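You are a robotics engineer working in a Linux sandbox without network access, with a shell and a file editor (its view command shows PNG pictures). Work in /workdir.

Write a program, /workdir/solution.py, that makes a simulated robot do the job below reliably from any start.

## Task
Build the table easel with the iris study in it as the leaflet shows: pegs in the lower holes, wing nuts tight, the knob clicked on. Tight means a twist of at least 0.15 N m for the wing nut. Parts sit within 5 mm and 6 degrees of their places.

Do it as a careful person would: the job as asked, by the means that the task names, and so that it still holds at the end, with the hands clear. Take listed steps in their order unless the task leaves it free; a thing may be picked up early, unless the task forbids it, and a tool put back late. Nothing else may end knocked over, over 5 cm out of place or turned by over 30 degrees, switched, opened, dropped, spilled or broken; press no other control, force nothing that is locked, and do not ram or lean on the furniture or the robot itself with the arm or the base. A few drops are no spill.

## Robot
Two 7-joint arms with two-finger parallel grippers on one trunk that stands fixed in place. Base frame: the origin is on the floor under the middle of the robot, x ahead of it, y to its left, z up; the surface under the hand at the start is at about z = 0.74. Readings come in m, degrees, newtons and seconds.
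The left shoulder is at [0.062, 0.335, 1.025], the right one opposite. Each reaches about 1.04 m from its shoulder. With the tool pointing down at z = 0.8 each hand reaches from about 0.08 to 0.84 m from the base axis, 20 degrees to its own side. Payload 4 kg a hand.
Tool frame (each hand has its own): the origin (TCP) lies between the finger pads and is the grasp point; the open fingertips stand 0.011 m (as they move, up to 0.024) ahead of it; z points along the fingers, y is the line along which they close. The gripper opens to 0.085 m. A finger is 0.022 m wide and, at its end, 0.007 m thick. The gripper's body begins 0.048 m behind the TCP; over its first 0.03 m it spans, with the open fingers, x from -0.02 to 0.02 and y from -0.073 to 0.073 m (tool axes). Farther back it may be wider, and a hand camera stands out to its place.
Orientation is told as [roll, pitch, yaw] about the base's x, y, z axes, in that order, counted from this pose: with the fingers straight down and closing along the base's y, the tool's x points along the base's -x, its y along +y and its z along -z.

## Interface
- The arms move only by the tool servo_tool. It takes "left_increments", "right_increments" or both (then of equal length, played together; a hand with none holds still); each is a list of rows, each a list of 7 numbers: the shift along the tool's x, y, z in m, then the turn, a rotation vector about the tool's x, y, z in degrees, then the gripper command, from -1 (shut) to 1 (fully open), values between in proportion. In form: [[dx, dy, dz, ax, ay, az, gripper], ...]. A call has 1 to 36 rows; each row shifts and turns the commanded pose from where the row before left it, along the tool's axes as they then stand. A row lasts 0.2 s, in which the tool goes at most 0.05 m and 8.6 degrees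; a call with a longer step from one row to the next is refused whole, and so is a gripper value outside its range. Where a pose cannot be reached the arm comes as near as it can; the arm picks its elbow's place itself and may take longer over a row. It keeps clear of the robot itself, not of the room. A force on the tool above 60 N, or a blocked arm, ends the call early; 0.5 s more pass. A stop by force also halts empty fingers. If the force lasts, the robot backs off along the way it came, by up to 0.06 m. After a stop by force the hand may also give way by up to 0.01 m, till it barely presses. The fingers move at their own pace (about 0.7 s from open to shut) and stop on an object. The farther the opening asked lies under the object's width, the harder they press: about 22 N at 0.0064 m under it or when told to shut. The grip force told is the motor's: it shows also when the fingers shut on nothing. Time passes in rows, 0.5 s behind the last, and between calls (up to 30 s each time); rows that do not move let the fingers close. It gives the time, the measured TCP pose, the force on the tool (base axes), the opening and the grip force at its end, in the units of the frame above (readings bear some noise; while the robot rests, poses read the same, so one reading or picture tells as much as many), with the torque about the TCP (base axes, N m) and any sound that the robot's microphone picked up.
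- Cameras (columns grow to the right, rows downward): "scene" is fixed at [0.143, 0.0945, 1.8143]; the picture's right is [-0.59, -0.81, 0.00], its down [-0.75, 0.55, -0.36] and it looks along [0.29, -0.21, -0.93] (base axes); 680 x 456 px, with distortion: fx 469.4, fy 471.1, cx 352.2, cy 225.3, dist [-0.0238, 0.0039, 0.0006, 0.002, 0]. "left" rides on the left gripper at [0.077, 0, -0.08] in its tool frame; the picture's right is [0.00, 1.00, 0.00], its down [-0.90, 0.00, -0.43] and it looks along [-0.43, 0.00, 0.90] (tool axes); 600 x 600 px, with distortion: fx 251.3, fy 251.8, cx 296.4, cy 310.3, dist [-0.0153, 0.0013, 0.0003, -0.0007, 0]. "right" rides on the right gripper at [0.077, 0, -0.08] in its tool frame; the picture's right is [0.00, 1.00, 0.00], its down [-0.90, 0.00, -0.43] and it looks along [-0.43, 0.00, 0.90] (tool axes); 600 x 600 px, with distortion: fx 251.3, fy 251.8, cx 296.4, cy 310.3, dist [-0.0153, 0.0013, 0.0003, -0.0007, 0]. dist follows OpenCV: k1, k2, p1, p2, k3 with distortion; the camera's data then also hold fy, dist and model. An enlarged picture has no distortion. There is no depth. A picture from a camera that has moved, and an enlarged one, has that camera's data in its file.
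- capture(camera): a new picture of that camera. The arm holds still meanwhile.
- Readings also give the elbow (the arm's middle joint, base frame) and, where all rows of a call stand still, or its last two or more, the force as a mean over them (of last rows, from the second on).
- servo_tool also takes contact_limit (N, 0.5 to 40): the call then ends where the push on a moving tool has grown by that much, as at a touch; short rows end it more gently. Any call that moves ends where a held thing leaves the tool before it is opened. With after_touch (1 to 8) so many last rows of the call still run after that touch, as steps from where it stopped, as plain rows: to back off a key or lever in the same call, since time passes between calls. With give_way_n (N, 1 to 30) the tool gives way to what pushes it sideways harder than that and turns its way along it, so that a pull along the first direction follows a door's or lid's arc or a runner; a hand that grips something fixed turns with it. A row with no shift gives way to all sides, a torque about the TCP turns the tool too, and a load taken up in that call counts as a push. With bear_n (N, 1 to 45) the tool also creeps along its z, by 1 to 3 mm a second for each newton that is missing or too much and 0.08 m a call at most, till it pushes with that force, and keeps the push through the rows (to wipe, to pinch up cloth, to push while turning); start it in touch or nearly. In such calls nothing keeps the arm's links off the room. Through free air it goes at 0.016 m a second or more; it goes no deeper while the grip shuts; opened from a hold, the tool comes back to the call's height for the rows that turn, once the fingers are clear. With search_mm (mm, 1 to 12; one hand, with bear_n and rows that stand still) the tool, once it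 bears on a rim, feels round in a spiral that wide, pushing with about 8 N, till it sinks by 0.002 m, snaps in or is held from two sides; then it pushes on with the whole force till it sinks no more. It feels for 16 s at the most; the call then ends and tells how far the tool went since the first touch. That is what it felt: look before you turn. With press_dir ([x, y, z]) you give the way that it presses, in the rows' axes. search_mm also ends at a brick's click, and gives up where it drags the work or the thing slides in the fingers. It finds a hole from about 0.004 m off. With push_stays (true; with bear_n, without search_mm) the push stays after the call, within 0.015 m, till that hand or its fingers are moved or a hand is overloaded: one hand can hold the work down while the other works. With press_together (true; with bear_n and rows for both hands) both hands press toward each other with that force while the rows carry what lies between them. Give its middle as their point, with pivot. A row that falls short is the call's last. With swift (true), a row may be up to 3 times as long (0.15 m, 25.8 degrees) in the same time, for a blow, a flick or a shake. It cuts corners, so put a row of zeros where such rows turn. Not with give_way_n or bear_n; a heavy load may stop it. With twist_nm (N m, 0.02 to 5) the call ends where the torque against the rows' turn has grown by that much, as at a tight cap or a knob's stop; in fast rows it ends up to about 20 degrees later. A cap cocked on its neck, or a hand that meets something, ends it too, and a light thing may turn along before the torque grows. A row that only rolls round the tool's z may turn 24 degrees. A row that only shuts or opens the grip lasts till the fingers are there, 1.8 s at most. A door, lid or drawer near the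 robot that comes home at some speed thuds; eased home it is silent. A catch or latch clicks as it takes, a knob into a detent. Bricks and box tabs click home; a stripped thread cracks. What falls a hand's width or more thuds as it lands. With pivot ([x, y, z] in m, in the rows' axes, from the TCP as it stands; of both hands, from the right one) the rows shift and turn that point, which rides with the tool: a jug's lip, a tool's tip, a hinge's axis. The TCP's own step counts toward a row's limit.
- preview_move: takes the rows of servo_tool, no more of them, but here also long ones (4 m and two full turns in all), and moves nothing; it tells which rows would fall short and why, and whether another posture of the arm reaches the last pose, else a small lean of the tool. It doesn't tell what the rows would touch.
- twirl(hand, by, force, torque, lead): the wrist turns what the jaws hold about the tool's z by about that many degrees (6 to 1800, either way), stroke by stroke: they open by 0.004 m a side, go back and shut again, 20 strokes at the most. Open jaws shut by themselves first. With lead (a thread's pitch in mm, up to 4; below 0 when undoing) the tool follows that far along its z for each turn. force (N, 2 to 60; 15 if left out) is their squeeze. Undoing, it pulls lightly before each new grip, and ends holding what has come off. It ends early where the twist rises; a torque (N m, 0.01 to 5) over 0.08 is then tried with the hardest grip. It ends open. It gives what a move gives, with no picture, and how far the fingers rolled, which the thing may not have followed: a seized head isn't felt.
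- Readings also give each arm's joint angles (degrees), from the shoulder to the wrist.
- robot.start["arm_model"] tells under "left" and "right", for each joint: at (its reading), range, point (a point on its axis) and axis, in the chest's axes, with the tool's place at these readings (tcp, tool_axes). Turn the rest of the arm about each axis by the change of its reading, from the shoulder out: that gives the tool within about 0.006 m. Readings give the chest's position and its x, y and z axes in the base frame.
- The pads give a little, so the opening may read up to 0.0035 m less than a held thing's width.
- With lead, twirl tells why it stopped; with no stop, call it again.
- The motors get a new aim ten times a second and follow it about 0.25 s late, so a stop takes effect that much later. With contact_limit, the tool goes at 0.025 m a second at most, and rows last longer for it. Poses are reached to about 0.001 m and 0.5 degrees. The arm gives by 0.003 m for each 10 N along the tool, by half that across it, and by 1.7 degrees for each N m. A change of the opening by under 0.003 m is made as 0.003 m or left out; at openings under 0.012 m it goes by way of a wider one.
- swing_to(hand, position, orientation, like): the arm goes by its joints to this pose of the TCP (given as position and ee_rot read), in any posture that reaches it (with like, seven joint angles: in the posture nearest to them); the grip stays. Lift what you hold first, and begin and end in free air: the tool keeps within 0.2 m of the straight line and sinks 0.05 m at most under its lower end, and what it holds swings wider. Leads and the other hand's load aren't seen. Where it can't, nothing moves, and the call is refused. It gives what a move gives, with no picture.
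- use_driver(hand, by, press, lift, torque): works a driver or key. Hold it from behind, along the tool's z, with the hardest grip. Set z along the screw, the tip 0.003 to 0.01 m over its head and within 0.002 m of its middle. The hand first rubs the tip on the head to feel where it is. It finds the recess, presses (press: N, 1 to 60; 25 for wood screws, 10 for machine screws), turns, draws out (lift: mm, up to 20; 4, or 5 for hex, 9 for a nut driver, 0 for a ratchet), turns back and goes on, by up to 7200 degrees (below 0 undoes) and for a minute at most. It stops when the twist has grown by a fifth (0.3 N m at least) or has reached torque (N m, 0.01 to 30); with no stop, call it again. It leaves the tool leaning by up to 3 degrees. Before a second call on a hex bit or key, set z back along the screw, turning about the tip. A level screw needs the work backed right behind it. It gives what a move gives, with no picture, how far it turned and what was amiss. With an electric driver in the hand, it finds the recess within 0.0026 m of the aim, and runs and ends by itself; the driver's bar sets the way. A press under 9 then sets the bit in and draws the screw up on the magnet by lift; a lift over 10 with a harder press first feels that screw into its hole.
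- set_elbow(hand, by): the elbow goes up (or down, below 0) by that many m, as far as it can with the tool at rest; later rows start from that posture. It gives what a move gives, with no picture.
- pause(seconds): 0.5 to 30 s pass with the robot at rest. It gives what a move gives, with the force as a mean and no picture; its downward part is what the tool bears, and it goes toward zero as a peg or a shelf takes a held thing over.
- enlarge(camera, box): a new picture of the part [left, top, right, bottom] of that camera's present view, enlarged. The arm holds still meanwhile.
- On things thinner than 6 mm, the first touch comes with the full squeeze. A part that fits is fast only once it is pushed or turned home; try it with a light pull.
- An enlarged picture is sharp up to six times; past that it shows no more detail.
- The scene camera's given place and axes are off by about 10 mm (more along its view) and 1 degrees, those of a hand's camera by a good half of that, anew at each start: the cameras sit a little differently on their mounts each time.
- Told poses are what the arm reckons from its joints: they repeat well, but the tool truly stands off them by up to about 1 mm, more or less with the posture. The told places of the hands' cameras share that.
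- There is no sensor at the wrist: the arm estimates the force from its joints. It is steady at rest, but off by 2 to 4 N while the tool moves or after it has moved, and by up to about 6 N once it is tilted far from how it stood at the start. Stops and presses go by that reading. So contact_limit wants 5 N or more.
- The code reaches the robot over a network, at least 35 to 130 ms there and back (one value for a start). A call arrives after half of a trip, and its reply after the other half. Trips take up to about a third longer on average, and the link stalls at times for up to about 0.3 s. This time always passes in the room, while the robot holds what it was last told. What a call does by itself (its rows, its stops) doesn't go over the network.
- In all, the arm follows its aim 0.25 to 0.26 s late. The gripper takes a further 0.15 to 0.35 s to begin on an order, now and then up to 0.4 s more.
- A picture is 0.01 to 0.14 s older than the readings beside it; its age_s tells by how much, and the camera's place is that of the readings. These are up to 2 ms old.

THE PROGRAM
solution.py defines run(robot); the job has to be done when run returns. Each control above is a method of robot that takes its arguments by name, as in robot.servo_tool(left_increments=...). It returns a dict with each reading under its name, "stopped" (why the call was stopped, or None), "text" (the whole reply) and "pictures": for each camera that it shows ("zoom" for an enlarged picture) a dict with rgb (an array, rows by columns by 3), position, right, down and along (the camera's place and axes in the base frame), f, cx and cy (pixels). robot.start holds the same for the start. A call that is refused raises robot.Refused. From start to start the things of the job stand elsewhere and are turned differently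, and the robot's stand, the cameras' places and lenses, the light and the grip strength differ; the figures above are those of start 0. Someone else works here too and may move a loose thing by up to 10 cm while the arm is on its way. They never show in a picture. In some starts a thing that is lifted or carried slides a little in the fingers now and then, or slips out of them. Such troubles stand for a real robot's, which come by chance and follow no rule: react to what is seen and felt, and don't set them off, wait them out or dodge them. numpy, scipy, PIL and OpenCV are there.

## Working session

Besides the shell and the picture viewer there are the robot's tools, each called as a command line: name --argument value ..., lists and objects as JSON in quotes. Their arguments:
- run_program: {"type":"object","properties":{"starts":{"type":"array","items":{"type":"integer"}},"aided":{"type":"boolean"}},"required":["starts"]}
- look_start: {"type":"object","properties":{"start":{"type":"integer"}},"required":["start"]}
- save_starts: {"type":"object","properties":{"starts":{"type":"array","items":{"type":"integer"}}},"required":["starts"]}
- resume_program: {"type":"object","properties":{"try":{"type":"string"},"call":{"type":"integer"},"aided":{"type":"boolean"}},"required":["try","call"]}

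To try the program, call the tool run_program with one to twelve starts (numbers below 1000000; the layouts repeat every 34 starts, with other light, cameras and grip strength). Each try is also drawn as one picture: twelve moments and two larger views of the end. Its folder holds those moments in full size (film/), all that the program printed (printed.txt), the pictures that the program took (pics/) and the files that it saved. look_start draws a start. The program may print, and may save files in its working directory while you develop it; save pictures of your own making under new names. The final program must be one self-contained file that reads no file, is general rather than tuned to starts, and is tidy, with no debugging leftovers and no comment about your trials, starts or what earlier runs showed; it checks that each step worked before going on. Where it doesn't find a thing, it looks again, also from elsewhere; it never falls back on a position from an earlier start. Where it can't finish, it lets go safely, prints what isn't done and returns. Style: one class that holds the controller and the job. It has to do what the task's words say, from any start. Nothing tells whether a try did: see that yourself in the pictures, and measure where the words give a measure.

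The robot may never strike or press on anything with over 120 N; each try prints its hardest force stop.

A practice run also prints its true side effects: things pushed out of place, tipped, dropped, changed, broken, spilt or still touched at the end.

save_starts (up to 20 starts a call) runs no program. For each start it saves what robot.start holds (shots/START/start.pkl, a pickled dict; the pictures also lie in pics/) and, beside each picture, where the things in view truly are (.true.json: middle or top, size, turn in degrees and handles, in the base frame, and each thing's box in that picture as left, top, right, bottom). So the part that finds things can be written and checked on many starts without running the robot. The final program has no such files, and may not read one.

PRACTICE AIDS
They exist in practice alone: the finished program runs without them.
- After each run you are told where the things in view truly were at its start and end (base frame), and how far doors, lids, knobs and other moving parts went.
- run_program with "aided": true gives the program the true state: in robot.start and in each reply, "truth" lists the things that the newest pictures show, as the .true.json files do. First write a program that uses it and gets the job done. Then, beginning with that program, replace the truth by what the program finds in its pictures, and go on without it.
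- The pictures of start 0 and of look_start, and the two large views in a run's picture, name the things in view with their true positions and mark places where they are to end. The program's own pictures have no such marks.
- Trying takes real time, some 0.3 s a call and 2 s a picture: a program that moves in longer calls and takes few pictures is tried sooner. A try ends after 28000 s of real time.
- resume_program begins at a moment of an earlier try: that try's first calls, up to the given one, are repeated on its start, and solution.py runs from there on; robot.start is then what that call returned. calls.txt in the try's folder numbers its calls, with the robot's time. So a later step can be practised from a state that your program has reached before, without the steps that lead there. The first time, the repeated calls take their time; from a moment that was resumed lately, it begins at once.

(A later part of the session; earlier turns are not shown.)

View /tmp/m.jpg

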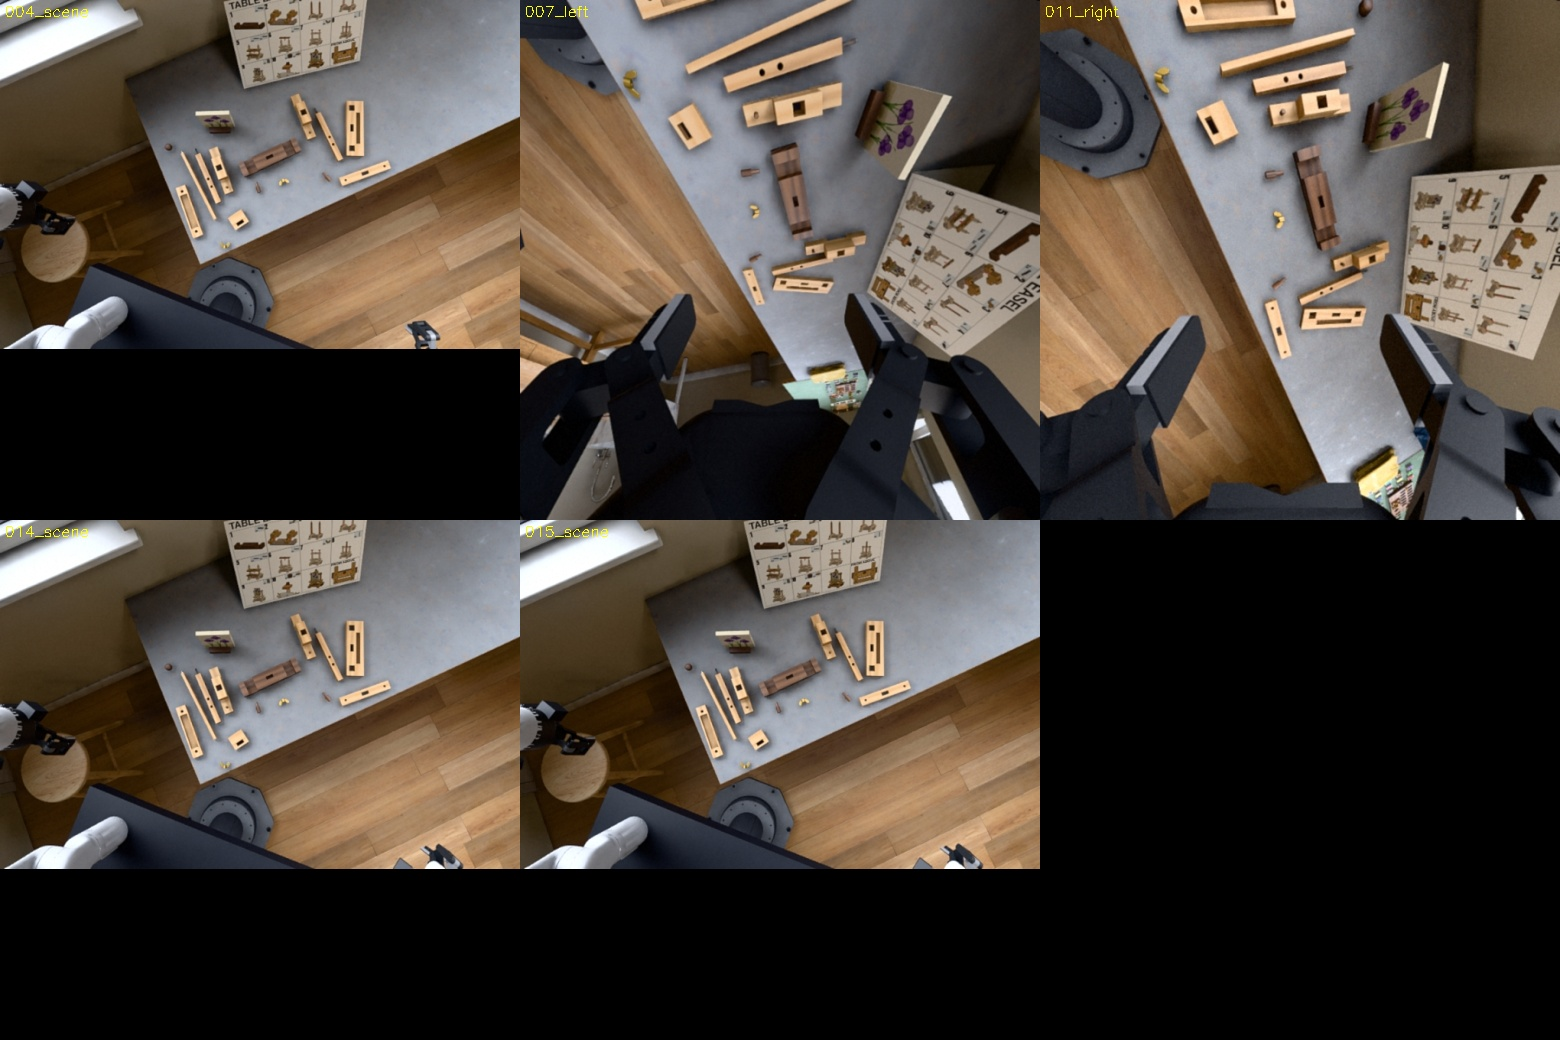

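```bash
cd /workdir && ls src dev && wc -l src/* && cat src/m_class.py src/n_move.py
```

```text
dev:
aid.py
base.py
census.py
crop.py
dbg1.py
dbg2.py
exp1.py
exp2.py
lab.py
load.py
log.py
meas.pkl
measure.py
measure2.py
mon.sh
mont.py
nutstat.py
oracle.py
picmap.py
plotlay.py
shapes_p.py
show.sh
smoke.py
stats.py
sub.py
t1.py
t2.py
t_arm.py
truth.py

src:
a_geom.py
b_arm.py
c_vision.py
d_parts.py
e_find.py
m_class.py
n_move.py
o_plan.py
p_look.py
q_calib.py
r_survey.py
s_handle.py
t_job.py
   199 src/a_geom.py
   205 src/b_arm.py
   184 src/c_vision.py
   201 src/d_parts.py
   200 src/e_find.py
   106 src/m_class.py
   193 src/n_move.py
   406 src/o_plan.py
    95 src/p_look.py
   101 src/q_calib.py
   234 src/r_survey.py
   542 src/s_handle.py
   121 src/t_job.py
  2787 total


# ---------------------------------------------------------------- the job

class Trouble(Exception):
    """A step went amiss and has to be thought out anew."""


def first_of(things):
    return next(filter(None, things), None)


WIDE_OPEN = 0.085
LIFT = 0.07
FLOOR_ROOM = 0.0007
GRAZE = 0.0025
TOUCH = 6.0
PATIENCE = 45
OUT_OF_REACH = 'its way is out of reach'
HANDY = np.array([0.47, -0.05])
CAMERA = frame(Rotation.from_matrix([[0, -0.902, -0.431], [1, 0, 0], [0, -0.431, 0.902]]).as_matrix(), (0.077, 0, -0.08))
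EASEL_ROOM = np.array([block(214, 54, (0, 28)), block(180, (-88, 78), (0, 52))])
RACK = block(72, 52, (-6, 13))
RACK_FLOOR = 0.006
CHEST = block((-150, 155), 920, (780, 905))
POLE = block(80, 80, (905, 1900))

# The places beside its measured middle where a seat may truly lie.
OFFSETS = plane_grid(np.zeros(3), 0.00301, 0.0001)[..., :2]

# How high, in mm, the ledge's two holes are over the uprights' tops: at first, with one end in, and with both.
LEDGE_SLANTS = ((3, 10), (-5, 3), (-9, -4.5))

# A foot that catches above this height is off along the sole; one that catches below it, across the sole.
NOTCH_CATCH = 0.0142

# The pads turn a wing nut as paddles, one on each wing; their squeeze times 0.055 m is the twist.
PADDLE_OPENING = 0.017
CLEAR_OF_WINGS = 0.044
PADDLE_HEIGHT = 0.2045
TIGHT_SQUEEZE = 4.8
TIGHT_HEIGHT = 0.202
KNOB_TOP = 0.273

# A fingertip that pushes a peg home rises from a dip, to lift the peg's head, to a point past its end; all in mm.
PEG_DIPS = (8, 6, 4.5, 2.5)
PEG_PAST = (0, 2, 2)


class EaselBuilder:
    """Drives the robot and builds the easel.

    parts lists the parts in the order of the leaflet; the first so many that are done stand in
    the easel, whose frame is the site. A part that has to be looked for has no pose.
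    """

    def __init__(self, robot):
        self.robot, self.reply = robot, robot.start
        chest = np.array(robot.start['chest position'])
        self.hands = [Record(name=name, arm=make_arm(robot.start['arm_model'][name], chest), opening=WIDE_OPEN,
                             load=None, hold=None, width=0.0, origin=None, escape=[], mount=np.eye(4), doubt=1.0,
                             pictures=0) for name in ('left', 'right')]
        for hand in self.hands:
            hand.aim = self.tool(hand)
            hand.lens = make_view(robot.start['pictures'][hand.name], hand.name)
            hand.camera = inverse(hand.aim) @ hand.lens.told
        self.scene = make_view(robot.start['pictures']['scene'], 'scene')
        self.scene_mount = np.eye(4)
        self.height = 0.74
        self.middle = on_plane(self.scene, self.scene.centre, self.height)
        head = block(140, 140, 140) + self.scene.told[:3, 3, None]
        self.fixtures = {'robot': placed(np.array([CHEST, POLE, head]), np.eye(4))[0]}
        self.table = self.site = self.reserved = self.cover = None
        self.parts = [Record(name=step.name, sort=KINDS[step.name], pose=None, last=self.middle, shunned=[],
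                             hemmed=(None, False), room=np.zeros((0, 5, 3)), layings=0, shoves=0, fast=step.name not in ('nut', 'knob')) for step in LEAFLET]
        self.done, self.mirages, self.ghosts = 0, [], []
        self.clicked, self.unsure, self.spent = False, None, [0] * (len(LEAFLET) + 1)
        self.random = np.random.default_rng(1)

    def built(self):
        return self.parts[:self.done]

    def loose(self):
        return [part for part in self.parts[self.done:] if part.pose is not None]

    def missing(self):
        return [part for part in self.parts if part.pose is None]

    def number(self, part):
        return next(i for i, each in enumerate(self.parts) if each is part)

    @staticmethod
    def centre(part):
        return apply(part.pose, part.sort.form.middle)

    def lose(self, part):
        """Takes a part for missing; till the next search is over, the arms keep out of where it stood on the table."""
        if part.pose is not None:
            hull = hull_at(part.sort, part.pose)
            self.ghosts += [hull] * bool(lowest(hull[None])[0] < self.height + 0.01)
            part.last, part.pose, part.layings = self.centre(part), None, 0

    def disbelieve(self, part):
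        """Takes a part for lost; whatever looks like it in the same place counts for less from now on."""
        self.mirages.append((part.name, self.centre(part)))
        self.lose(part)

    # ------------------------------------------------------------ moving the arms

    def call(self, control, **arguments):
        try:
            reply = getattr(self.robot, control)(**arguments)
        except self.robot.Refused as refusal:
            raise Trouble(f'{control} was refused: {refusal}')
        if 'left_position' in reply:
            self.reply = reply
        self.clicked |= bool(re.search('heard:.*(snap|click)', reply['text']))
        return reply

    def reading(self, hand, name):
        return np.array(self.reply[f'{hand.name}_{name}'], float)

    def tool(self, hand):
        return pose_from_reading(self.reading(hand, 'position'), self.reading(hand, 'ee_rot'))

    def joints(self, hand):
        return self.reading(hand, 'joint angles')

    def other(self, hand):
        return self.hands[hand is self.hands[0]]

    def follow(self, hand, poses, **options):
        """Leads the tool through the poses, a row for each; tells why it stopped early, if it did."""
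        rows, way = [], [hand.aim]
        for pose in poses:
            for station in straight(way[-1], pose, 0.049, 8.5):
                change = inverse(way[-1]) @ station
                step, spin = change[:3, 3].round(4), np.degrees(rotation_vector(change[:3, :3])).round(2)
                rows.append([*step.tolist(), *spin.tolist(), 2 * hand.opening / WIDE_OPEN - 1])
                way.append(way[-1] @ nudge([*step, *np.radians(spin)]))
        stopped = None
        for first in range(0, len(rows), 36):
            reply = self.call('servo_tool', **{f'{hand.name}_increments': rows[first:first + 36]}, **options)
            stopped = reply['stopped']
            if not stopped and 'out of reach' in reply['text'] and apart(self.tool(hand), way[first:first + 37][-1])[0] > 0.01:
                stopped = OUT_OF_REACH
            if stopped:
                break
        tool, hand.aim = self.tool(hand), way[-1]
        if stopped:
            fine = [between(a, b, share) for a, b in zip(way, way[1:]) for share in np.linspace(0, 1, 21)]
            hand.aim = min(fine, key=lambda pose: np.abs(pose - tool).sum())
        distance, angle = apart(hand.aim, tool)
        length = sum(np.linalg.norm(row[:3]) + np.linalg.norm(row[3:6]) * MM for row in rows)
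        hand.doubt += 0.01 + (length / 0.15) ** 2 + bool(stopped)
        if (distance > 0.003 or angle > 2) and np.linalg.norm(self.reading(hand, 'force')) < 5:
            hand.aim, hand.doubt = tool, 1.0
        elif not options and not stopped and length > 0.0025 and distance < 0.003:
            hand.doubt /= 1 + hand.doubt
            hand.aim = between(hand.aim, tool, hand.doubt)
        self.feel_load(hand)
        return stopped

    def feel_load(self, hand):
        """Makes sure that the fingers still hold what they took."""
        opening = self.reading(hand, 'opening')
        if hand.load is not None and opening < hand.width - 0.004:
            part = hand.load
            part.pose = self.tool(hand) @ hand.hold
            if opening > 0.001:
                opening = self.call('pause', seconds=1.0)[f'{hand.name}_opening']
            if opening > 0.001:
                hand.width = float(opening)
                raise Trouble(f'the {part.name} has tipped in the fingers')
            hand.load = None
            self.lose(part)
            raise Trouble(f'the {part.name} slipped out of the fingers')

    def go(self, hand, pose, pace=0.04, **options):
        return self.follow(hand, straight(hand.aim, pose, pace), **options)

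    def push(self, hand, pose):
        """Moves gently toward a pose till something is firmly in the way; tells how far short the tool stays."""
        left = np.inf
        for _ in range(5):
            stopped = self.go(hand, pose, 0.005, contact_limit=TOUCH)
            before, left = left, apart(self.tool(hand), pose)[0]
            if not stopped or left < 0.0025 or before - left < 0.001:
                break
        return left

    def twist(self, hand, rows, **options):
        """Rolls the tool about its z and works the jaws; each row is an angle and an opening. Tells how far it got."""
        increments = [[0, 0, 0, 0, 0, float(angle), 2 * opening / WIDE_OPEN - 1] for angle, opening in rows]
        stopped = self.call('servo_tool', **{f'{hand.name}_increments': increments}, **options)['stopped']
        angle = sum(angle for angle, _ in rows)
        if stopped:
            angle = (heading((inverse(hand.aim) @ self.tool(hand))[:3, 0]) + 90) % 360 - 90
        hand.aim, hand.opening = self.tool(hand) if stopped else hand.aim @ turn('z', angle), rows[-1][1]
        return angle, stopped

    def set_jaws(self, hand, opening):
        hand.opening = float(np.clip(opening, 0, WIDE_OPEN))
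        self.follow(hand, [hand.aim])

    def swing(self, hand, pose, joints, splits=2):
        """Goes by the joints; a way that the robot finds too wide is split in halves."""
        try:
            self.call('swing_to', hand=hand.name, position=pose[:3, 3].tolist(), orientation=angles_of(pose),
                      like=joints.tolist())
        except Trouble:
            if not splits:
                raise
            middle = (self.joints(hand) + joints) / 2
            self.swing(hand, forward(hand.arm, middle)[0], middle, splits - 1)
            self.swing(hand, pose, joints, splits - 1)
        hand.aim, hand.doubt = self.tool(hand), 3.0
        self.feel_load(hand)

    def arm_boxes(self, hand, joints=None):
        joints = self.joints(hand) if joints is None else joints
        return np.concatenate([placed(hand_boxes(hand.opening), forward(hand.arm, joints)[0])[0],
                               link_boxes(hand.arm, joints)[0]])

    def is_free(self, hand, stations, fixed, room=0.02):
        """Whether the arm and its load keep clear on the way from posture to posture."""
        path = np.concatenate([np.linspace(a, b, 2 * len(by_joints(hand.arm, a, b)) + 1)
                               for a, b in zip(stations, stations[1:])])
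        tools = forward(hand.arm, path)[0]
        links = link_boxes(hand.arm, path)
        movers = placed(hand_boxes(hand.opening if hand.load is None else hand.width), tools)
        gap = clearance(links[:, 1:], fixed, 0.03)
        if hand.load is not None:
            load = placed(hand.load.sort.form.hull, tools @ hand.hold)
            gap = np.minimum(gap, [clearance(a[None], b, 0.03)[0] for a, b in zip(load, links)])
            movers = np.concatenate([movers, load], 1)
        gap = np.min([gap, clearance(movers, fixed, 0.03), lowest(movers) - self.height], 0)
        gone = np.cumsum(np.append(0, np.abs(np.diff(movers[:, :, 3], axis=0)).max((1, 2))))
        ends = np.minimum(gap[[0, -1]], room / 2) - 0.002
        needed = np.minimum(room, np.minimum(ends[0] + 4 * room * gone, ends[1] + 4 * room * (gone[-1] - gone)))
        return bool((gap >= needed).all())

    def raised(self, hand, joints, by):
        """A posture near this one with the tool higher, and drawn in where the arm is too short."""
        start = forward(hand.arm, joints)[0]
        end = moved(start, by * UP)
        wrist = end[:3, 3] - end[:3, 2] * hand.arm.lengths[2] - hand.arm.shoulder
        spare = np.sqrt(max(0.71 ** 2 - wrist[2] ** 2, 0)) - np.hypot(*wrist[:2])
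        path = track(hand.arm, joints, straight(start, moved(end, min(spare, 0) * unit(wrist * (1, 1, 0)))))
        return joints if path is None else path[-1]

    def detours(self, hand, start, end):
        """Postures to go by, the shortest ways first."""
        yield []
        rises = (0, 0.06, 0.13, 0.21, 0.3)
        before, after = ([self.raised(hand, joints, by) if by else joints for by in rises] for joints in (start, end))
        for i, k in sorted(itertools.product(range(5), repeat=2), key=sum)[1:]:
            yield [before[i]] * (i > 0) + [after[k]] * (k > 0)
        for _ in range(120):
            a, b = before[self.random.integers(5)], after[self.random.integers(5)]
            middle = a + (b - a) * self.random.uniform(0, 1, 7) + self.random.normal(0, 20, 7)
            middle[1] -= self.random.uniform(0, 25)
            yield [a, np.clip(middle, hand.arm.range[:, 0] + 12, hand.arm.range[:, 1] - 12), b]

    def travel(self, hand, pose, joints):
        """Takes the tool through free air to a pose, in about this posture; where the arm strays, plans anew from there."""
        fixed = np.concatenate([self.obstacles(hand.load), self.arm_boxes(self.other(hand))])
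        for attempt in range(4):
            start = self.joints(hand)
            ways = (vias for room in (0.02, 0.008) for vias in self.detours(hand, start, joints)
                    if self.is_free(hand, [start, *vias, joints], fixed, room))
            vias = next(ways, None)
            if vias is None:
                break
            queue, now = [], start
            for number, (a, b) in enumerate(zip([start, *vias], [*vias, joints])):
                tools = list(forward(hand.arm, by_joints(hand.arm, a, b))[0])
                tools[-1] = pose if number == len(vias) else tools[-1]
                path = None if attempt else track(hand.arm, now, tools)
                if path is not None and np.abs(path[-1] - b).max() < 35 and path[:, 5].min() * path[:, 5].max() > 0:
                    queue, now = queue + tools + tools[-1:], path[-1]
                    continue
                if not self.run_through(hand, queue, OUT_OF_REACH) or not self.is_free(hand, [self.joints(hand), b], fixed, 0.008):
                    queue = []
                    break
                self.swing(hand, tools[-1], b)
                queue, now = [], self.joints(hand)
            self.run_through(hand, queue, OUT_OF_REACH)
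            distance, angle = apart(self.tool(hand), pose)
            if distance < 0.005 and angle < 3 and (attempt > 1 or np.abs(self.joints(hand) - joints).max() < 50):
                return
        raise Trouble(f'the {hand.name} arm finds no free way')

    def run_through(self, hand, poses, excuse=None):
        """Leads the tool through the poses; any stop but the one excused is a trouble. Tells whether it got through."""
        stopped = self.follow(hand, poses) if poses else None
        if stopped and stopped != excuse:
            raise Trouble(f'the {hand.name} arm was stopped: {stopped}')
        return not stopped
```

```bash
cd /workdir && cat src/s_handle.py
```

```text
    # ------------------------------------------------------------ taking parts and laying them down

    def pick(self, move):
        """Takes a part from the table and lifts it."""
        hand, part, opening = move.hand, move.part, min(move.width + FINGER_ROOM, WIDE_OPEN)
        self.park(self.other(hand))
        hand.opening = min(hand.opening, opening)
        planned = part.pose @ move.tool
        self.travel(hand, moved(planned, LIFT * UP), move.pick)
        if not self.look_over(hand, part):
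            raise Trouble(f'the {part.name} lies otherwise than it seemed')
        self.glance()
        part.shunned.append((hand, move.tool))
        tool = part.pose @ move.tool
        way = [moved(tool, height * UP) for height in (0.05, 0.03, 0.015, 0.0)]
        gap = clearance(placed(hand_boxes(move.width, FINGER_ROOM), way), self.obstacles(part)).min()
        if gap < -0.0007 or track(hand.arm, self.joints(hand), way) is None:
            raise Trouble(f'the {part.name} has to be taken in another way')
        hand.opening, hand.escape = opening, [way[1], hand.aim]
        self.run_through(hand, [hand.aim, *straight(hand.aim, way[0], 0.02), *straight(way[0], way[1], 0.007)])
        graze = GRAZE * (part.name == 'nut' and move.width > 0.02)
        if self.push(hand, moved(tool, -graze * UP)) > 0.003 + graze:
            raise Trouble(f'the fingers met something on their way to the {part.name}')
        self.set_jaws(hand, 0.0)
        if not -0.0035 < self.reading(hand, 'opening') - move.width < 0.002:
            self.set_jaws(hand, opening)
            self.lose(part)
            raise Trouble(f'the {part.name} did not come between the fingers')
        slip = inverse(self.tool(hand)) @ part.pose @ move.tool
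        hand.hold = nudge((slip[0, 3], 0, slip[2, 3], 0, rotation_vector(slip[:3, :3])[1], 0)) @ inverse(move.tool)
        hand.load, hand.width = part, move.width
        hand.origin = Record(pose=part.pose, tool=tool, joints=move.pick)
        lifted = [moved(hand.aim, height * UP) for height in (0.004, 0.01, 0.025, 0.045, LIFT)]
        self.run_through(hand, lifted)
        hand.escape = []

    def fit_hold(self, hand, view):
        """Finds in a view how a part sits in the fingers, where it may have slid or tipped; tells whether it did."""
        part, held = hand.load, view.tool @ hand.hold
        part.pose = held
        pace = min(np.ptp(part.sort.form.bounds, axis=1).max() / 8, 0.008)
        tip = 13 if part.name == 'nut' else 7 if part.sort.small else 4
        starts = [shift(*way * pace) for way in np.array([(1, 0, 0), (-1, 0, 0), (0, 0, 1), (0, 0, -1)])]
        starts += [turn('y', tip * times) for times in (-1, 1, -2, 2)]
        pads = view.tool @ shift(0, 0, fingertip(hand.width) - 0.008)
        roll = 8 if part.name == 'nut' and hand.width > 0.02 else 0.4
        for _ in range(3):
            pivot = frame(pads[:3, :3], self.centre(part)) if part.sort.small else pads
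            result = self.refit([view], [part], pivot, (3, 0.4, 3, roll, 4, roll), starts, 0.6 * pace)
            if result.count <= 8 or result.share > (0.55 if part.sort.small else 0.72):
                break
            starts = [shift(x * pace, 0, z * pace) @ turn('y', angle * 2 * tip) for x, z, angle in self.random.normal(size=(20, 3))]
        if result.count > 8 and result.share < 0.45:
            part.pose = held
            return False
        part.pose = unrolled(part.pose, held) if part.name == 'nut' else part.pose
        hand.hold = inverse(view.tool) @ part.pose
        return True

    def check_hold(self, hand, around=np.zeros((0, 3))):
        """Measures anew how a part sits in the fingers; returns the view if it can be made out."""
        points = apply(self.tool(hand) @ hand.hold, corners(hand.load.sort.form.bounds))
        view = self.picture(hand, np.vstack([points, around]), 20)
        return view if self.fit_hold(hand, view) else None

    def let_go(self, hand, way_out):
        part, hand.load = hand.load, None
        part.pose, hand.escape = self.tool(hand) @ hand.hold, [moved(hand.aim, way_out)]
        self.set_jaws(hand, hand.width + FINGER_ROOM)
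        self.run_through(hand, [moved(hand.aim, way_out * share) for share in (0.06, 0.15, 0.3, 0.5, 0.75, 1)])
        hand.escape = []

    def lay(self, hand, goal, grasp, joints, lean=np.eye(4)):
        """Sets the held part down on the table, where it rights itself from its lean."""
        part = hand.load
        self.travel(hand, moved(goal @ grasp, LIFT * UP), joints)
        tool = goal @ inverse(hand.hold) if self.check_hold(hand) else goal @ grasp
        if apart(tool, goal @ grasp)[1] > 15 or track(hand.arm, self.joints(hand), straight(hand.aim, tool)) is None:
            tool = goal @ grasp
        spare = min(lowest(placed(hand_boxes(hand.width), tool))[0] - FLOOR_ROOM,
                    lowest(placed(part.sort.form.hull, tool @ hand.hold))[0] + 0.001) - self.height
        tool, hand.escape = moved(tool, -min(spare, 0.001) * UP), [hand.aim]
        above = moved(tool, 0.05 * UP)
        self.run_through(hand, straight(hand.aim, above) + straight(above, moved(tool, 0.02 * UP), 0.015))
        self.push(hand, tool)
        self.let_go(hand, LIFT * UP)
        drift = self.centre(part) - apply(goal, part.sort.form.middle)
        part.pose, part.layings = moved(goal @ inverse(lean), drift * (1, 1, 0)), part.layings + 1
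        self.look_over(hand, part)

    def shove(self, move):
        """Pushes a part along the table; afterwards it has to be found anew."""
        hand, part, (above, start, end) = move.hand, move.part, move.way
        self.bring(hand, above, move.pick)
        planned = self.centre(part)
        self.look_over(hand, part)
        self.set_jaws(hand, 0.0)
        start, hand.escape = moved(start, self.centre(part) - planned), [above]
        part.shoves += 1
        if self.push(hand, start) > 0.003:
            raise Trouble(f'the fingers met something on their way to the {part.name}')
        hand.escape = [start, above]
        self.push(hand, end)
        self.run_through(hand, straight(hand.aim, start, 0.02) + straight(start, above, 0.02))
        part.pose, hand.escape = move.goal, []
        self.set_jaws(hand, WIDE_OPEN)
        self.lose(part)

    # ------------------------------------------------------------ seating a part

    def level(self):
        """Draws the measured easel toward its true form, standing flat on the table."""
        flat = shift(*self.site[:2, 3], self.height) @ turn('z', heading(self.site[:3, 0]))
        for part, step in zip(self.built(), LEAFLET):
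            local = inverse(self.site) @ part.pose
            part.pose = flat @ (local if part.name == 'nut' else between(step.seat, local, 0.5))
        self.site, self.cover = flat, None

    def target(self, step):
        """The easel's frame as the parts that take a step's part tell it."""
        frames = [self.parts[number].pose @ inverse(LEAFLET[number].seat) for number, _ in step.mates]
        if len(frames) == 1:
            return frames[0]
        points = [apply(each, point) for each, (_, point) in zip(frames, step.mates)]
        middle = np.mean([point for _, point in step.mates], 0)
        return shift(*np.mean(points, 0)) @ turn('z', heading(points[1] - points[0])) @ shift(*-middle)

    def before_seat(self, move, offset):
        """The tool's pose with the held part at an offset from its seat."""
        return self.target(move.step) @ shift(*offset) @ move.step.seat @ move.turn @ inverse(move.hand.hold)

    def entries(self, step):
        """Points round the places where a step's part enters the easel."""
        return np.concatenate([apply(self.site, point + corners(block(60, 60, 60))) for _, point in step.mates])

    def easel_groups(self):
        return [(self.built(), self.site, PLAY['sole'])] + [
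            ([part], part.pose @ shift(0, 0, 0.02 * (part.name in ('upright', 'mast'))), PLAY[part.name])
            for part in self.built()[1:]]

    def measure(self, move, unrest=0.15, shove=0.0):
        """Measures the held part and the easel in one picture, adding to what the last pictures told.

        Meanwhile the parts may have used that share of their play, and the easel may have been shoved so far.
        """
        hand, part = move.hand, move.part
        points = apply(self.tool(hand) @ hand.hold, corners(part.sort.form.bounds))
        tall = np.ptp(points[:, 2]) > 0.1
        view = self.picture(hand, np.vstack([self.entries(move.step), points[:0] if tall else points]))
        part.pose = view.tool @ hand.hold
        if shove:
            lever = np.sign(move.step.seat[0, 3]) * 0.185
            starts = [turn('z', np.degrees(way / lever)) for way in np.linspace(shove, 0, 3, endpoint=False)]
            self.refit([view], self.built(), self.site @ shift(-0.62 * lever), (1, 1, 0, 0, 0, 0.4), starts, 0.002)
        groups = [([part], view.tool, (1.5, 0.4, 1.5, 0.4, 2, 0.4))] + self.easel_groups()
        if self.cover is not None:
            groups = [(members, pivot, np.multiply(spread, unrest if k else 0.4))
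                      for k, (members, pivot, spread) in enumerate(groups)]
        result = self.adjust([view], groups, 0.003, cover=self.cover)
        count, share = result.seen[id(part)]
        if count > 25 and share < (0.45 if part.sort.small else 0.68):
            if not self.fit_hold(hand, view):
                raise Trouble(f'the {part.name} sits askew in the fingers')
            result = self.adjust([view], groups, 0.003, cover=self.cover)
        self.accept(result)
        self.cover, hand.hold = result.cover, inverse(view.tool) @ part.pose
        return result

    def across(self, step):
        """The two directions across a part's way into its seat, and the direction out of it."""
        out = self.site[:3, :3] @ unit(step.leads[0])
        return np.array([self.site[:3, 0], np.cross(out, self.site[:3, 0])]), out

    def insight(self, move, tool):
        """For each part that takes the held one, how much a picture from this pose would tell of its place."""
        hand, step = move.hand, move.step
        view = Record(**{**vars(hand.lens), 'pose': tool @ hand.camera @ hand.mount,
                         'blockers': [(hand_boxes(hand.width)[:9], tool, 0.0),
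                                      (move.part.sort.form.solids, tool @ hand.hold, -0.001)]})
        tables = []
        for number, point in step.mates:
            mate = self.parts[number]
            others = [(part.sort.form.solids, part.pose, -0.0004) for part in self.built() if part is not mate]
            samples = edge_samples(view, mate.sort.form, mate.pose, others, 3)
            points = apply(mate.pose, samples.points)
            near = np.linalg.norm(points - apply(self.site, point), axis=1) < 0.045
            rows = np.array([((project(view, points + MM * side) - samples.uv) * samples.normal).sum(1)[near]
                             for side in self.across(step)[0]])
            tables.append(rows @ rows.T)
        return np.array(tables)

    def peek(self, move):
        """Where the held part hides the places it has to enter, looks at them from beside."""
        hand, step = move.hand, move.step
        known = self.insight(move, hand.aim)

        def doubt(tables):
            return (1 / (1 + np.linalg.eigvalsh(tables))).sum()

        if np.linalg.eigvalsh(known).min() > 6:
            return
        outer = self.before_seat(move, step.leads[-1])
        self.run_through(hand, straight(hand.aim, outer, 0.015))
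        fixed = np.concatenate([self.obstacles(move.part), self.arm_boxes(self.other(hand))])
        choices = []
        for x, y in itertools.product((-0.14, -0.07, 0, 0.07, 0.14), (-0.06, 0, 0.06)):
            pose = moved(outer, self.site[:3, :3] @ (x, y, 0))
            way = straight(outer, pose, 0.01)
            path = track(hand.arm, self.joints(hand), way[3::4] + way[-1:])
            boxes = np.concatenate([placed(hand_boxes(hand.width), way), placed(move.part.sort.form.hull, way @ hand.hold)], 1)
            if path is not None and path[:, 3].min() > 15 and clearance(boxes, fixed).min() > 0.01:
                choices.append((pose, self.insight(move, pose)))
        for _ in range(2):
            pose, tables = min(choices, key=lambda choice: doubt(known + choice[1]), default=(outer, 0))
            if np.linalg.eigvalsh(known).min() > 6 or doubt(known + tables) > 0.7 * doubt(known):
                break
            self.run_through(hand, straight(hand.aim, outer, 0.03) + straight(outer, pose, 0.03))
            hand.escape, known = [outer], known + tables
            self.measure(move)
        self.run_through(hand, straight(hand.aim, self.before_seat(move, step.leads[-1]), 0.03))

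    def approach(self, move):
        """Brings the held part before its seat, and measures both."""
        hand, step = move.hand, move.step
        lead = self.site[:3, :3] @ step.leads[-1]
        self.travel(hand, moved(move.goal @ move.tool, lead), move.place)
        self.level()
        view = self.check_hold(hand, self.entries(step))
        if view is None:
            raise Trouble(f'the {move.part.name} sits askew in the fingers')
        self.find_easel(view, self.site[:3, 3])
        self.level()
        way = [self.before_seat(move, offset) for offset in (*step.leads[::-1], (0, 0, 0))]
        if (clearance(placed(hand_boxes(hand.width), way), self.obstacles(move.part)).min() < -0.002
                or track(hand.arm, self.joints(hand), straight(hand.aim, way[1]) + straight(*way[1:])) is None):
            raise Trouble(f'the {move.part.name} cannot be seated as it sits in the fingers')
        hand.escape = [way[0]]
        self.run_through(hand, straight(hand.aim, way[0], 0.01) + straight(way[0], way[1], 0.01))
        self.measure(move)
        self.peek(move)
        self.run_through(hand, straight(hand.aim, self.before_seat(move, step.leads[0]), 0.01))

    def off_entries(self, move):
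        """How far the held part is from its seat, at each of the places where it enters."""
        entries = apply(self.target(move.step), [point for _, point in move.step.mates])
        return entries - apply(self.before_seat(move, (0, 0, 0)) @ inverse(self.tool(move.hand)), entries)

    def off_seat(self, move):
        """How far the held part is from its seat, where it has the longest way to go."""
        return max(self.off_entries(move), key=self.across(move.step)[1].dot)

    def drive(self, move, offset):
        """Pushes the held part gently along its way, so far off its middle; returns where it caught, if it did.

        A peg that catches shoves the light easel along unfelt. So it goes in by stages, with a look after each.
        """
        hand, peg, out = move.hand, move.step.name == 'peg', self.across(move.step)[1]
        for stage in (0.012, 0.006, -0.0005) if peg else (-0.002,):
            self.push(hand, moved(self.before_seat(move, (0, 0, 0)), offset + stage * out))
< truncated lines 261-278 >
... @ np.linalg.inv(doubt) * OFFSETS).sum(2)) ** -2.5

    @staticmethod
    def best_offset(belief):
        chance = ndimage.gaussian_filter(ndimage.uniform_filter(belief, 11), 2.5)
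        return OFFSETS.reshape(-1, 2)[chance.argmax()]

    @staticmethod
    def would_fit(place):
        """For each of the OFFSETS of the seat and both directions, whether a part at this place would fit in."""
        return 1 / (1 + np.exp((np.abs(OFFSETS - place) - 0.0005) / 0.0001))

    def slanted(self, move, end, offset, heights):
        """The tool's pose with the ledge's two holes so high over the uprights' tops, and that of one end at an offset."""
        step = move.step
        holes = [apply(self.parts[number].pose @ inverse(LEAFLET[number].seat), point) + height * MM * UP
                 for (number, point), height in zip(step.mates, heights)]
        holes[end] += offset
        along = unit(holes[1] - holes[0])
        side = unit(np.cross(UP, along))
        ledge = frame(np.column_stack([along, side, np.cross(along, side)]), holes[end] - along * step.mates[end][1][0])
        return ledge @ inverse(move.hand.hold)

    def thread(self, move):
        """Brings the ledge over the uprights one end after the other, for they may stand too far apart or too close."""
        hand, step, sides = move.hand, move.step, self.across(move.step)[0]
        beliefs, end = [self.first_belief(move) for _ in step.mates], 0
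        hand.escape = [self.before_seat(move, lead) for lead in step.leads]
        for _ in range(16):
            offset = self.best_offset(beliefs[end])
            ready, goal = (self.slanted(move, end, offset @ sides, heights) for heights in LEDGE_SLANTS[end:end + 2])
            stirs = (0, 1, 0, 1, 0) if end else (5, 2, -1, 5, 2, -1, 3)
            self.run_through(hand, [moved(ready, more * MM * UP) for more in stirs])
            self.push(hand, goal)
            place = offset + sides @ (self.tool(hand) - goal)[:3, 3]
            self.measure(move, 0.7)
            over = self.off_entries(move)[:, 2] > step.mates[0][1][2] - step.seat[2, 3] - 0.002
            if not over.any():
                self.push(hand, self.slanted(move, 0, np.zeros(3), (-18, -18)))
                return
            if over.argmax() == end:
                beliefs[end] *= (1 - 0.8 * self.would_fit(place).prod(2)) * (1 - 0.35 * self.would_fit(offset).prod(2))
                self.run_through(hand, [self.slanted(move, end, offset @ sides, LEDGE_SLANTS[end])] * 2)
            end = over.argmax()
        raise Trouble('the ledge does not go over the uprights')

    def insert(self, move):
        """Brings the held part into its seat; where it catches, tries the likeliest place beside."""
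        hand, step = move.hand, move.step
        sides, out = self.across(step)
        belief = self.first_belief(move)
        self.measure(move)
        if step.name == 'ledge':
            self.thread(move)
        for attempt in range(5 if step.name == 'peg' else 9):
            offset = self.best_offset(belief)
            aim = moved(self.before_seat(move, (0, 0, 0)), offset @ sides + out * (self.off_seat(move) @ out))
            hand.escape = [self.before_seat(move, lead) for lead in step.leads]
            for stirs in [(5, 5, 2, -1), (5, 5, 2, -1), (3, 3)][bool(attempt):] if step.name != 'ledge' else ():
                self.run_through(hand, [moved(aim, out * more * MM) for more in stirs])
            caught = self.drive(move, offset @ sides)
            if caught is None:
                return
            for fits, weight in ((self.would_fit(sides @ caught), 0.8), (self.would_fit(offset), 0.35)):
                if step.name != 'foot':
                    belief *= 1 - weight * fits.prod(2)
                elif caught @ out > NOTCH_CATCH:
                    belief *= 1 - weight * fits[..., 0]
                else:
                    belief *= 1 - weight * (1 - fits[..., 0] * (1 - fits[..., 1]))
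        raise Trouble(f'the {move.part.name} does not go into its seat')

    def enter(self, part):
        """Counts a part as built in."""
        number = self.number(part)
        self.parts[number], self.parts[self.done] = self.parts[self.done], part
        seat = self.site @ LEAFLET[self.done].seat
        if part.name != 'nut':
            part.pose = min(part.pose @ part.sort.alike, key=lambda pose: apart(pose, seat)[1])
        if part.name not in ('nut', 'peg'):
            part.pose = moved(part.pose, (seat[2, 3] - part.pose[2, 3]) * UP)
        self.done += 1
        if self.done in PEG_CHECKS:
            for peg in self.parts[PEGS]:
                peg.fast = False

    def strike_off(self, part):
        """Takes the part that was last built in for lost."""
        self.lose(part)
        self.done -= 1

    def seat(self, move):
        hand, part = move.hand, move.part
        self.approach(move)
        self.insert(move)
        self.let_go(hand, move.exit)
        self.enter(part)
        if not self.is_seated([self.picture(hand, apply(part.pose, corners(part.sort.form.bounds + (-0.03, 0.03))))]):
            raise Trouble(f'the {part.name} is not seen in its seat')

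    def is_seated(self, views):
        """Measures the easel in the views; tells whether nothing speaks against its last part being in its seat."""
        part, step = self.built()[-1], LEAFLET[self.done - 1]
        result = self.adjust(views, self.easel_groups(), 0.003)
        count, share = result.seen[id(part)]
        if count >= 12 and share < 0.4:
            return False
        self.accept(result)
        return np.linalg.norm((part.pose - self.site @ step.seat)[:2, 3]) < 0.005

    # ------------------------------------------------------------ making fast

    def see_from_above(self, hand, part):
        """Measures the easel and a part on its top; returns the part's height in the easel."""
        view = self.picture(hand, apply(part.pose, corners(block(70, 70, (-20, 30)))))
        self.find_easel(view, part.pose[:3, 3])
        for heights, angles in (((0,), (-30, -15, 15, 30)), ((-3, 0, 3), range(0, 180, 15))):
            starts = [shift(z=z * MM) @ turn('z', angle) for z in heights for angle in (angles if part.name == 'nut' else (0,))]
            share = self.refit([view], [part], part.pose, (0.7, 0.7, 1.5, 0, 0, 8), starts, 0.002).share
            if share > 0.45:
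                break
        if share < 0.33:
            self.strike_off(part)
            raise Trouble(f'the {part.name} is not seen in its seat')
        return (inverse(self.site) @ part.pose)[2, 3]

    def tighten(self, nut):
        """Turns a wing nut down with the pads as paddles, half a turn a stroke, till the twist is well over what is asked."""
        def spot():
            return np.array([*nut.pose[:2, 3], self.site[2, 3] + PADDLE_HEIGHT])

        def centred():
            """The pose straight over the nut, with the tool's heading as it is."""
            return shift(*spot()) @ turn('z', heading(-hand.aim[:3, 0])) @ frame(FINGERS_DOWN) @ shift(0, 0, -fingertip(0.01))

        wings = heading(nut.pose[:3, 0])
        stand = self.from_above(spot(), (wings, wings + 180), self.obstacles(nut), CLEAR_OF_WINGS, (-140, 45))
        if stand is None:
            raise Trouble('the nut is out of reach from above')
        hand = stand.hand
        self.bring(hand, moved(stand.pose, 0.025 * UP), stand.joints)
        self.set_jaws(hand, CLEAR_OF_WINGS)
        self.see_from_above(hand, nut)
        hand.escape = [hand.aim]
        self.run_through(hand, [moved(centred(), 0.018 * UP)])
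        if self.push(hand, centred()) > 0.003:
            raise Trouble('the fingers met something beside the nut')
        self.set_jaws(hand, PADDLE_OPENING)
        strokes, wary, turned = 0, 0, max(90 + self.joints(hand)[6] * hand.arm.signs[6], 0)
        for _ in range(120):
            if turned > (230 if wary else 170):
                strokes, turned = strokes + 1, turned - 180
                nut.pose = (shift(*nut.pose[:2, 3], max(nut.pose[2, 3] - 0.0005, self.site[2, 3] + TIGHT_HEIGHT))
                            @ turn('z', heading(hand.aim[:3, 0]) + 32))
                back = [(0, CLEAR_OF_WINGS)] + [(-22.5, CLEAR_OF_WINGS)] * 8
                if strokes % 4 == 1:
                    self.twist(hand, back)
                    self.see_from_above(hand, nut)
                    self.run_through(hand, [moved(centred(), 0.003 * UP), centred()])
                    back = []
                self.twist(hand, back + [(0, PADDLE_OPENING)])
            if wary:
                angle, stopped = self.twist(hand, [(5, PADDLE_OPENING), (0, PADDLE_OPENING)])
            else:
                rows = int((180 - turned) / 20.5) + 1
                angle, stopped = self.twist(hand, [((180 - turned) / rows, PADDLE_OPENING)] * rows, twist_nm=0.25)
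            squeeze, turned = self.reading(hand, 'gripper_force'), turned + angle
            if squeeze > TIGHT_SQUEEZE or strokes > 20:
                break
            if stopped:
                self.run_through(hand, [centred()])
            wary = 4 if stopped or squeeze > 1.6 else max(wary - 1, 0)
        nut.pose = shift(*nut.pose[:2, 3], self.site[2, 3] + TIGHT_HEIGHT) @ turn('z', heading(hand.aim[:3, 0]) + 38)
        self.set_jaws(hand, CLEAR_OF_WINGS)
        self.run_through(hand, straight(hand.aim, moved(hand.aim, 0.03 * UP), 0.01))
        hand.escape = []
        if self.see_from_above(hand, nut) > TIGHT_HEIGHT + 0.002 or squeeze <= TIGHT_SQUEEZE:
            raise Trouble('the nut is not tight yet')
        nut.fast = True

    def peg_pusher(self, number, dip, around):
        """The best hand, opening, posture and way (in the easel's frame) for one fingertip to reach a peg's end."""
        end = apply(LEAFLET[number].seat, (0, -0.0035, 0.02))
        turns = np.array([turn('z', 90 + yaw) @ turn('y', 90 + pitch) @ turn('z', roll) for yaw, pitch, roll
                          in itertools.product(range(-75, 76, 15), range(5, 46, 10), range(0, 360, 30))])
        near = np.concatenate([placed(KINDS[step.name].form.body, step.seat @ shift(z=-0.002 * (step.name == 'ledge')))[0]
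                               for step in LEAFLET if step is not LEAFLET[number]])
        best = Record(cost=np.inf)
        for opening in (0.0, 0.036, 0.06, WIDE_OPEN):
            boxes, tools = hand_boxes(opening), turns.copy()
            pad = corners(boxes[0]) @ tools[:, :3, :3].swapaxes(1, 2)
            foremost = pad[..., 1:2] > pad[..., 1:2].max(1, keepdims=True) - 0.0005
            tools[:, :3, 3] = end - (pad * foremost).sum(1) / foremost.sum(1)
            ways = np.array([shift(*offset) @ tools for offset in np.array([(0, -55, 10), (0, -15, -dip), PEG_PAST]) * MM])
            gap = np.full(len(tools), 0.005)
            for k in (2, 1, 0):
                gap = np.min([gap, clearance(placed(boxes, ways[k]), near, 0.005), lowest(placed(boxes, ways[k])) - 0.005,
                              clearance(placed(boxes, self.site @ ways[k]), around) - 0.005], 0)
                ways, gap = ways[:, gap > 0.001], gap[gap > 0.001]
            for hand in self.hands if len(gap) else ():
                first, last = (postures(hand.arm, self.site @ ways[k]) for k in (0, -1))
                cost = np.max([strain(hand.arm, q) + 99 * ~(np.abs(q - first).max(2) < 45) for q in (first, last)], 0)
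                cost += np.abs(np.nan_to_num(first) - self.joints(hand)).max(2) / 200 + (0.006 / gap)[:, None]
                for i, k in zip(*np.unravel_index(np.argsort(cost, None)[:40], cost.shape)):
                    links = link_boxes(hand.arm, np.nan_to_num([first[i, k], last[i, k]]))[:, 1:]
                    if (cost[i, k] < min(best.cost, 50) and clearance(links, around).min() > 0.02
                            and lowest(links).min() > self.height + 0.02):
                        best = Record(cost=cost[i, k], hand=hand, opening=opening, way=ways[:, i], joints=first[i, k])
        return best if np.isfinite(best.cost) else None

    def push_home(self, peg):
        """Pushes a peg back that has crept out under the ledge; once it is home, the easel gives way."""
        others = np.concatenate([*self.fixtures.values()] + [hull_at(part.sort, part.pose) for part in self.loose()])
        stand = first_of(self.peg_pusher(self.number(peg), dip, others) for dip in PEG_DIPS)
        if stand is None:
            print('A peg is out of reach under the ledge and is left as it was put in.')
            peg.fast = True
            return
        hand, seat = stand.hand, LEAFLET[self.number(peg)].seat
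        hand.opening = stand.opening
        self.bring(hand, self.site @ stand.way[0], stand.joints)
        around = apply(self.site @ shift(*seat[:3, 3]), corners(block(120, 100, 120)))
        self.find_easel(self.picture(hand, around), self.site[:3, 3])
        way = self.site @ stand.way
        hand.escape = [way[1], way[0]]
        self.run_through(hand, straight(hand.aim, way[0], 0.01) + straight(way[0], way[1], 0.01))
        self.go(hand, way[2], 0.003, contact_limit=2 * TOUCH)
        pushed = self.tool(hand)
        self.run_through(hand, straight(hand.aim, way[1], 0.005) + straight(way[1], way[0], 0.02))
        hand.escape = []
        self.find_easel(self.picture(hand, around), apply(self.site, (-0.6 * seat[0, 3], 0, 0)))
        short = (stand.way[2] - inverse(self.site) @ pushed)[1, 3] - PEG_PAST[1] * MM
        if short > 0.002:
            for each in self.parts[PEGS]:
                each.fast = False
            raise Trouble('the peg is not home')
        peg.fast = True

    def click_on(self, knob):
        """Presses the knob down with the shut fingertips till it clicks."""
        def spot():
            return apply(knob.pose, (0, 0, knob.sort.form.bounds[2, 1]))

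        stand = self.from_above(spot(), range(0, 360, 15), self.obstacles(knob), 0.0)
        if stand is None:
            raise Trouble('the knob is out of reach from above')
        hand, planned = stand.hand, spot()
        self.bring(hand, moved(stand.pose, 0.025 * UP), stand.joints)
        self.see_from_above(hand, knob)
        self.set_jaws(hand, 0.0)
        pose, hand.escape = moved(stand.pose, spot() - planned), [hand.aim]
        self.run_through(hand, [moved(pose, height * UP) for height in (0.02, 0.012, 0.005)])
        self.push(hand, moved(pose, -0.002 * UP))
        for _ in range(14):
            if self.clicked or self.reading(hand, 'force')[2] > 32:
                break
            self.run_through(hand, [moved(hand.aim, -0.0015 * UP)] * 3)
        pressed = self.reading(hand, 'force')[2] > 32
        self.run_through(hand, straight(hand.aim, hand.escape[0], 0.01))
        hand.escape = []
        self.set_jaws(hand, CLEAR_OF_WINGS)
        self.see_from_above(hand, knob)
        if not self.clicked and not pressed:
            raise Trouble('the knob has not clicked')
        knob.fast = True
```

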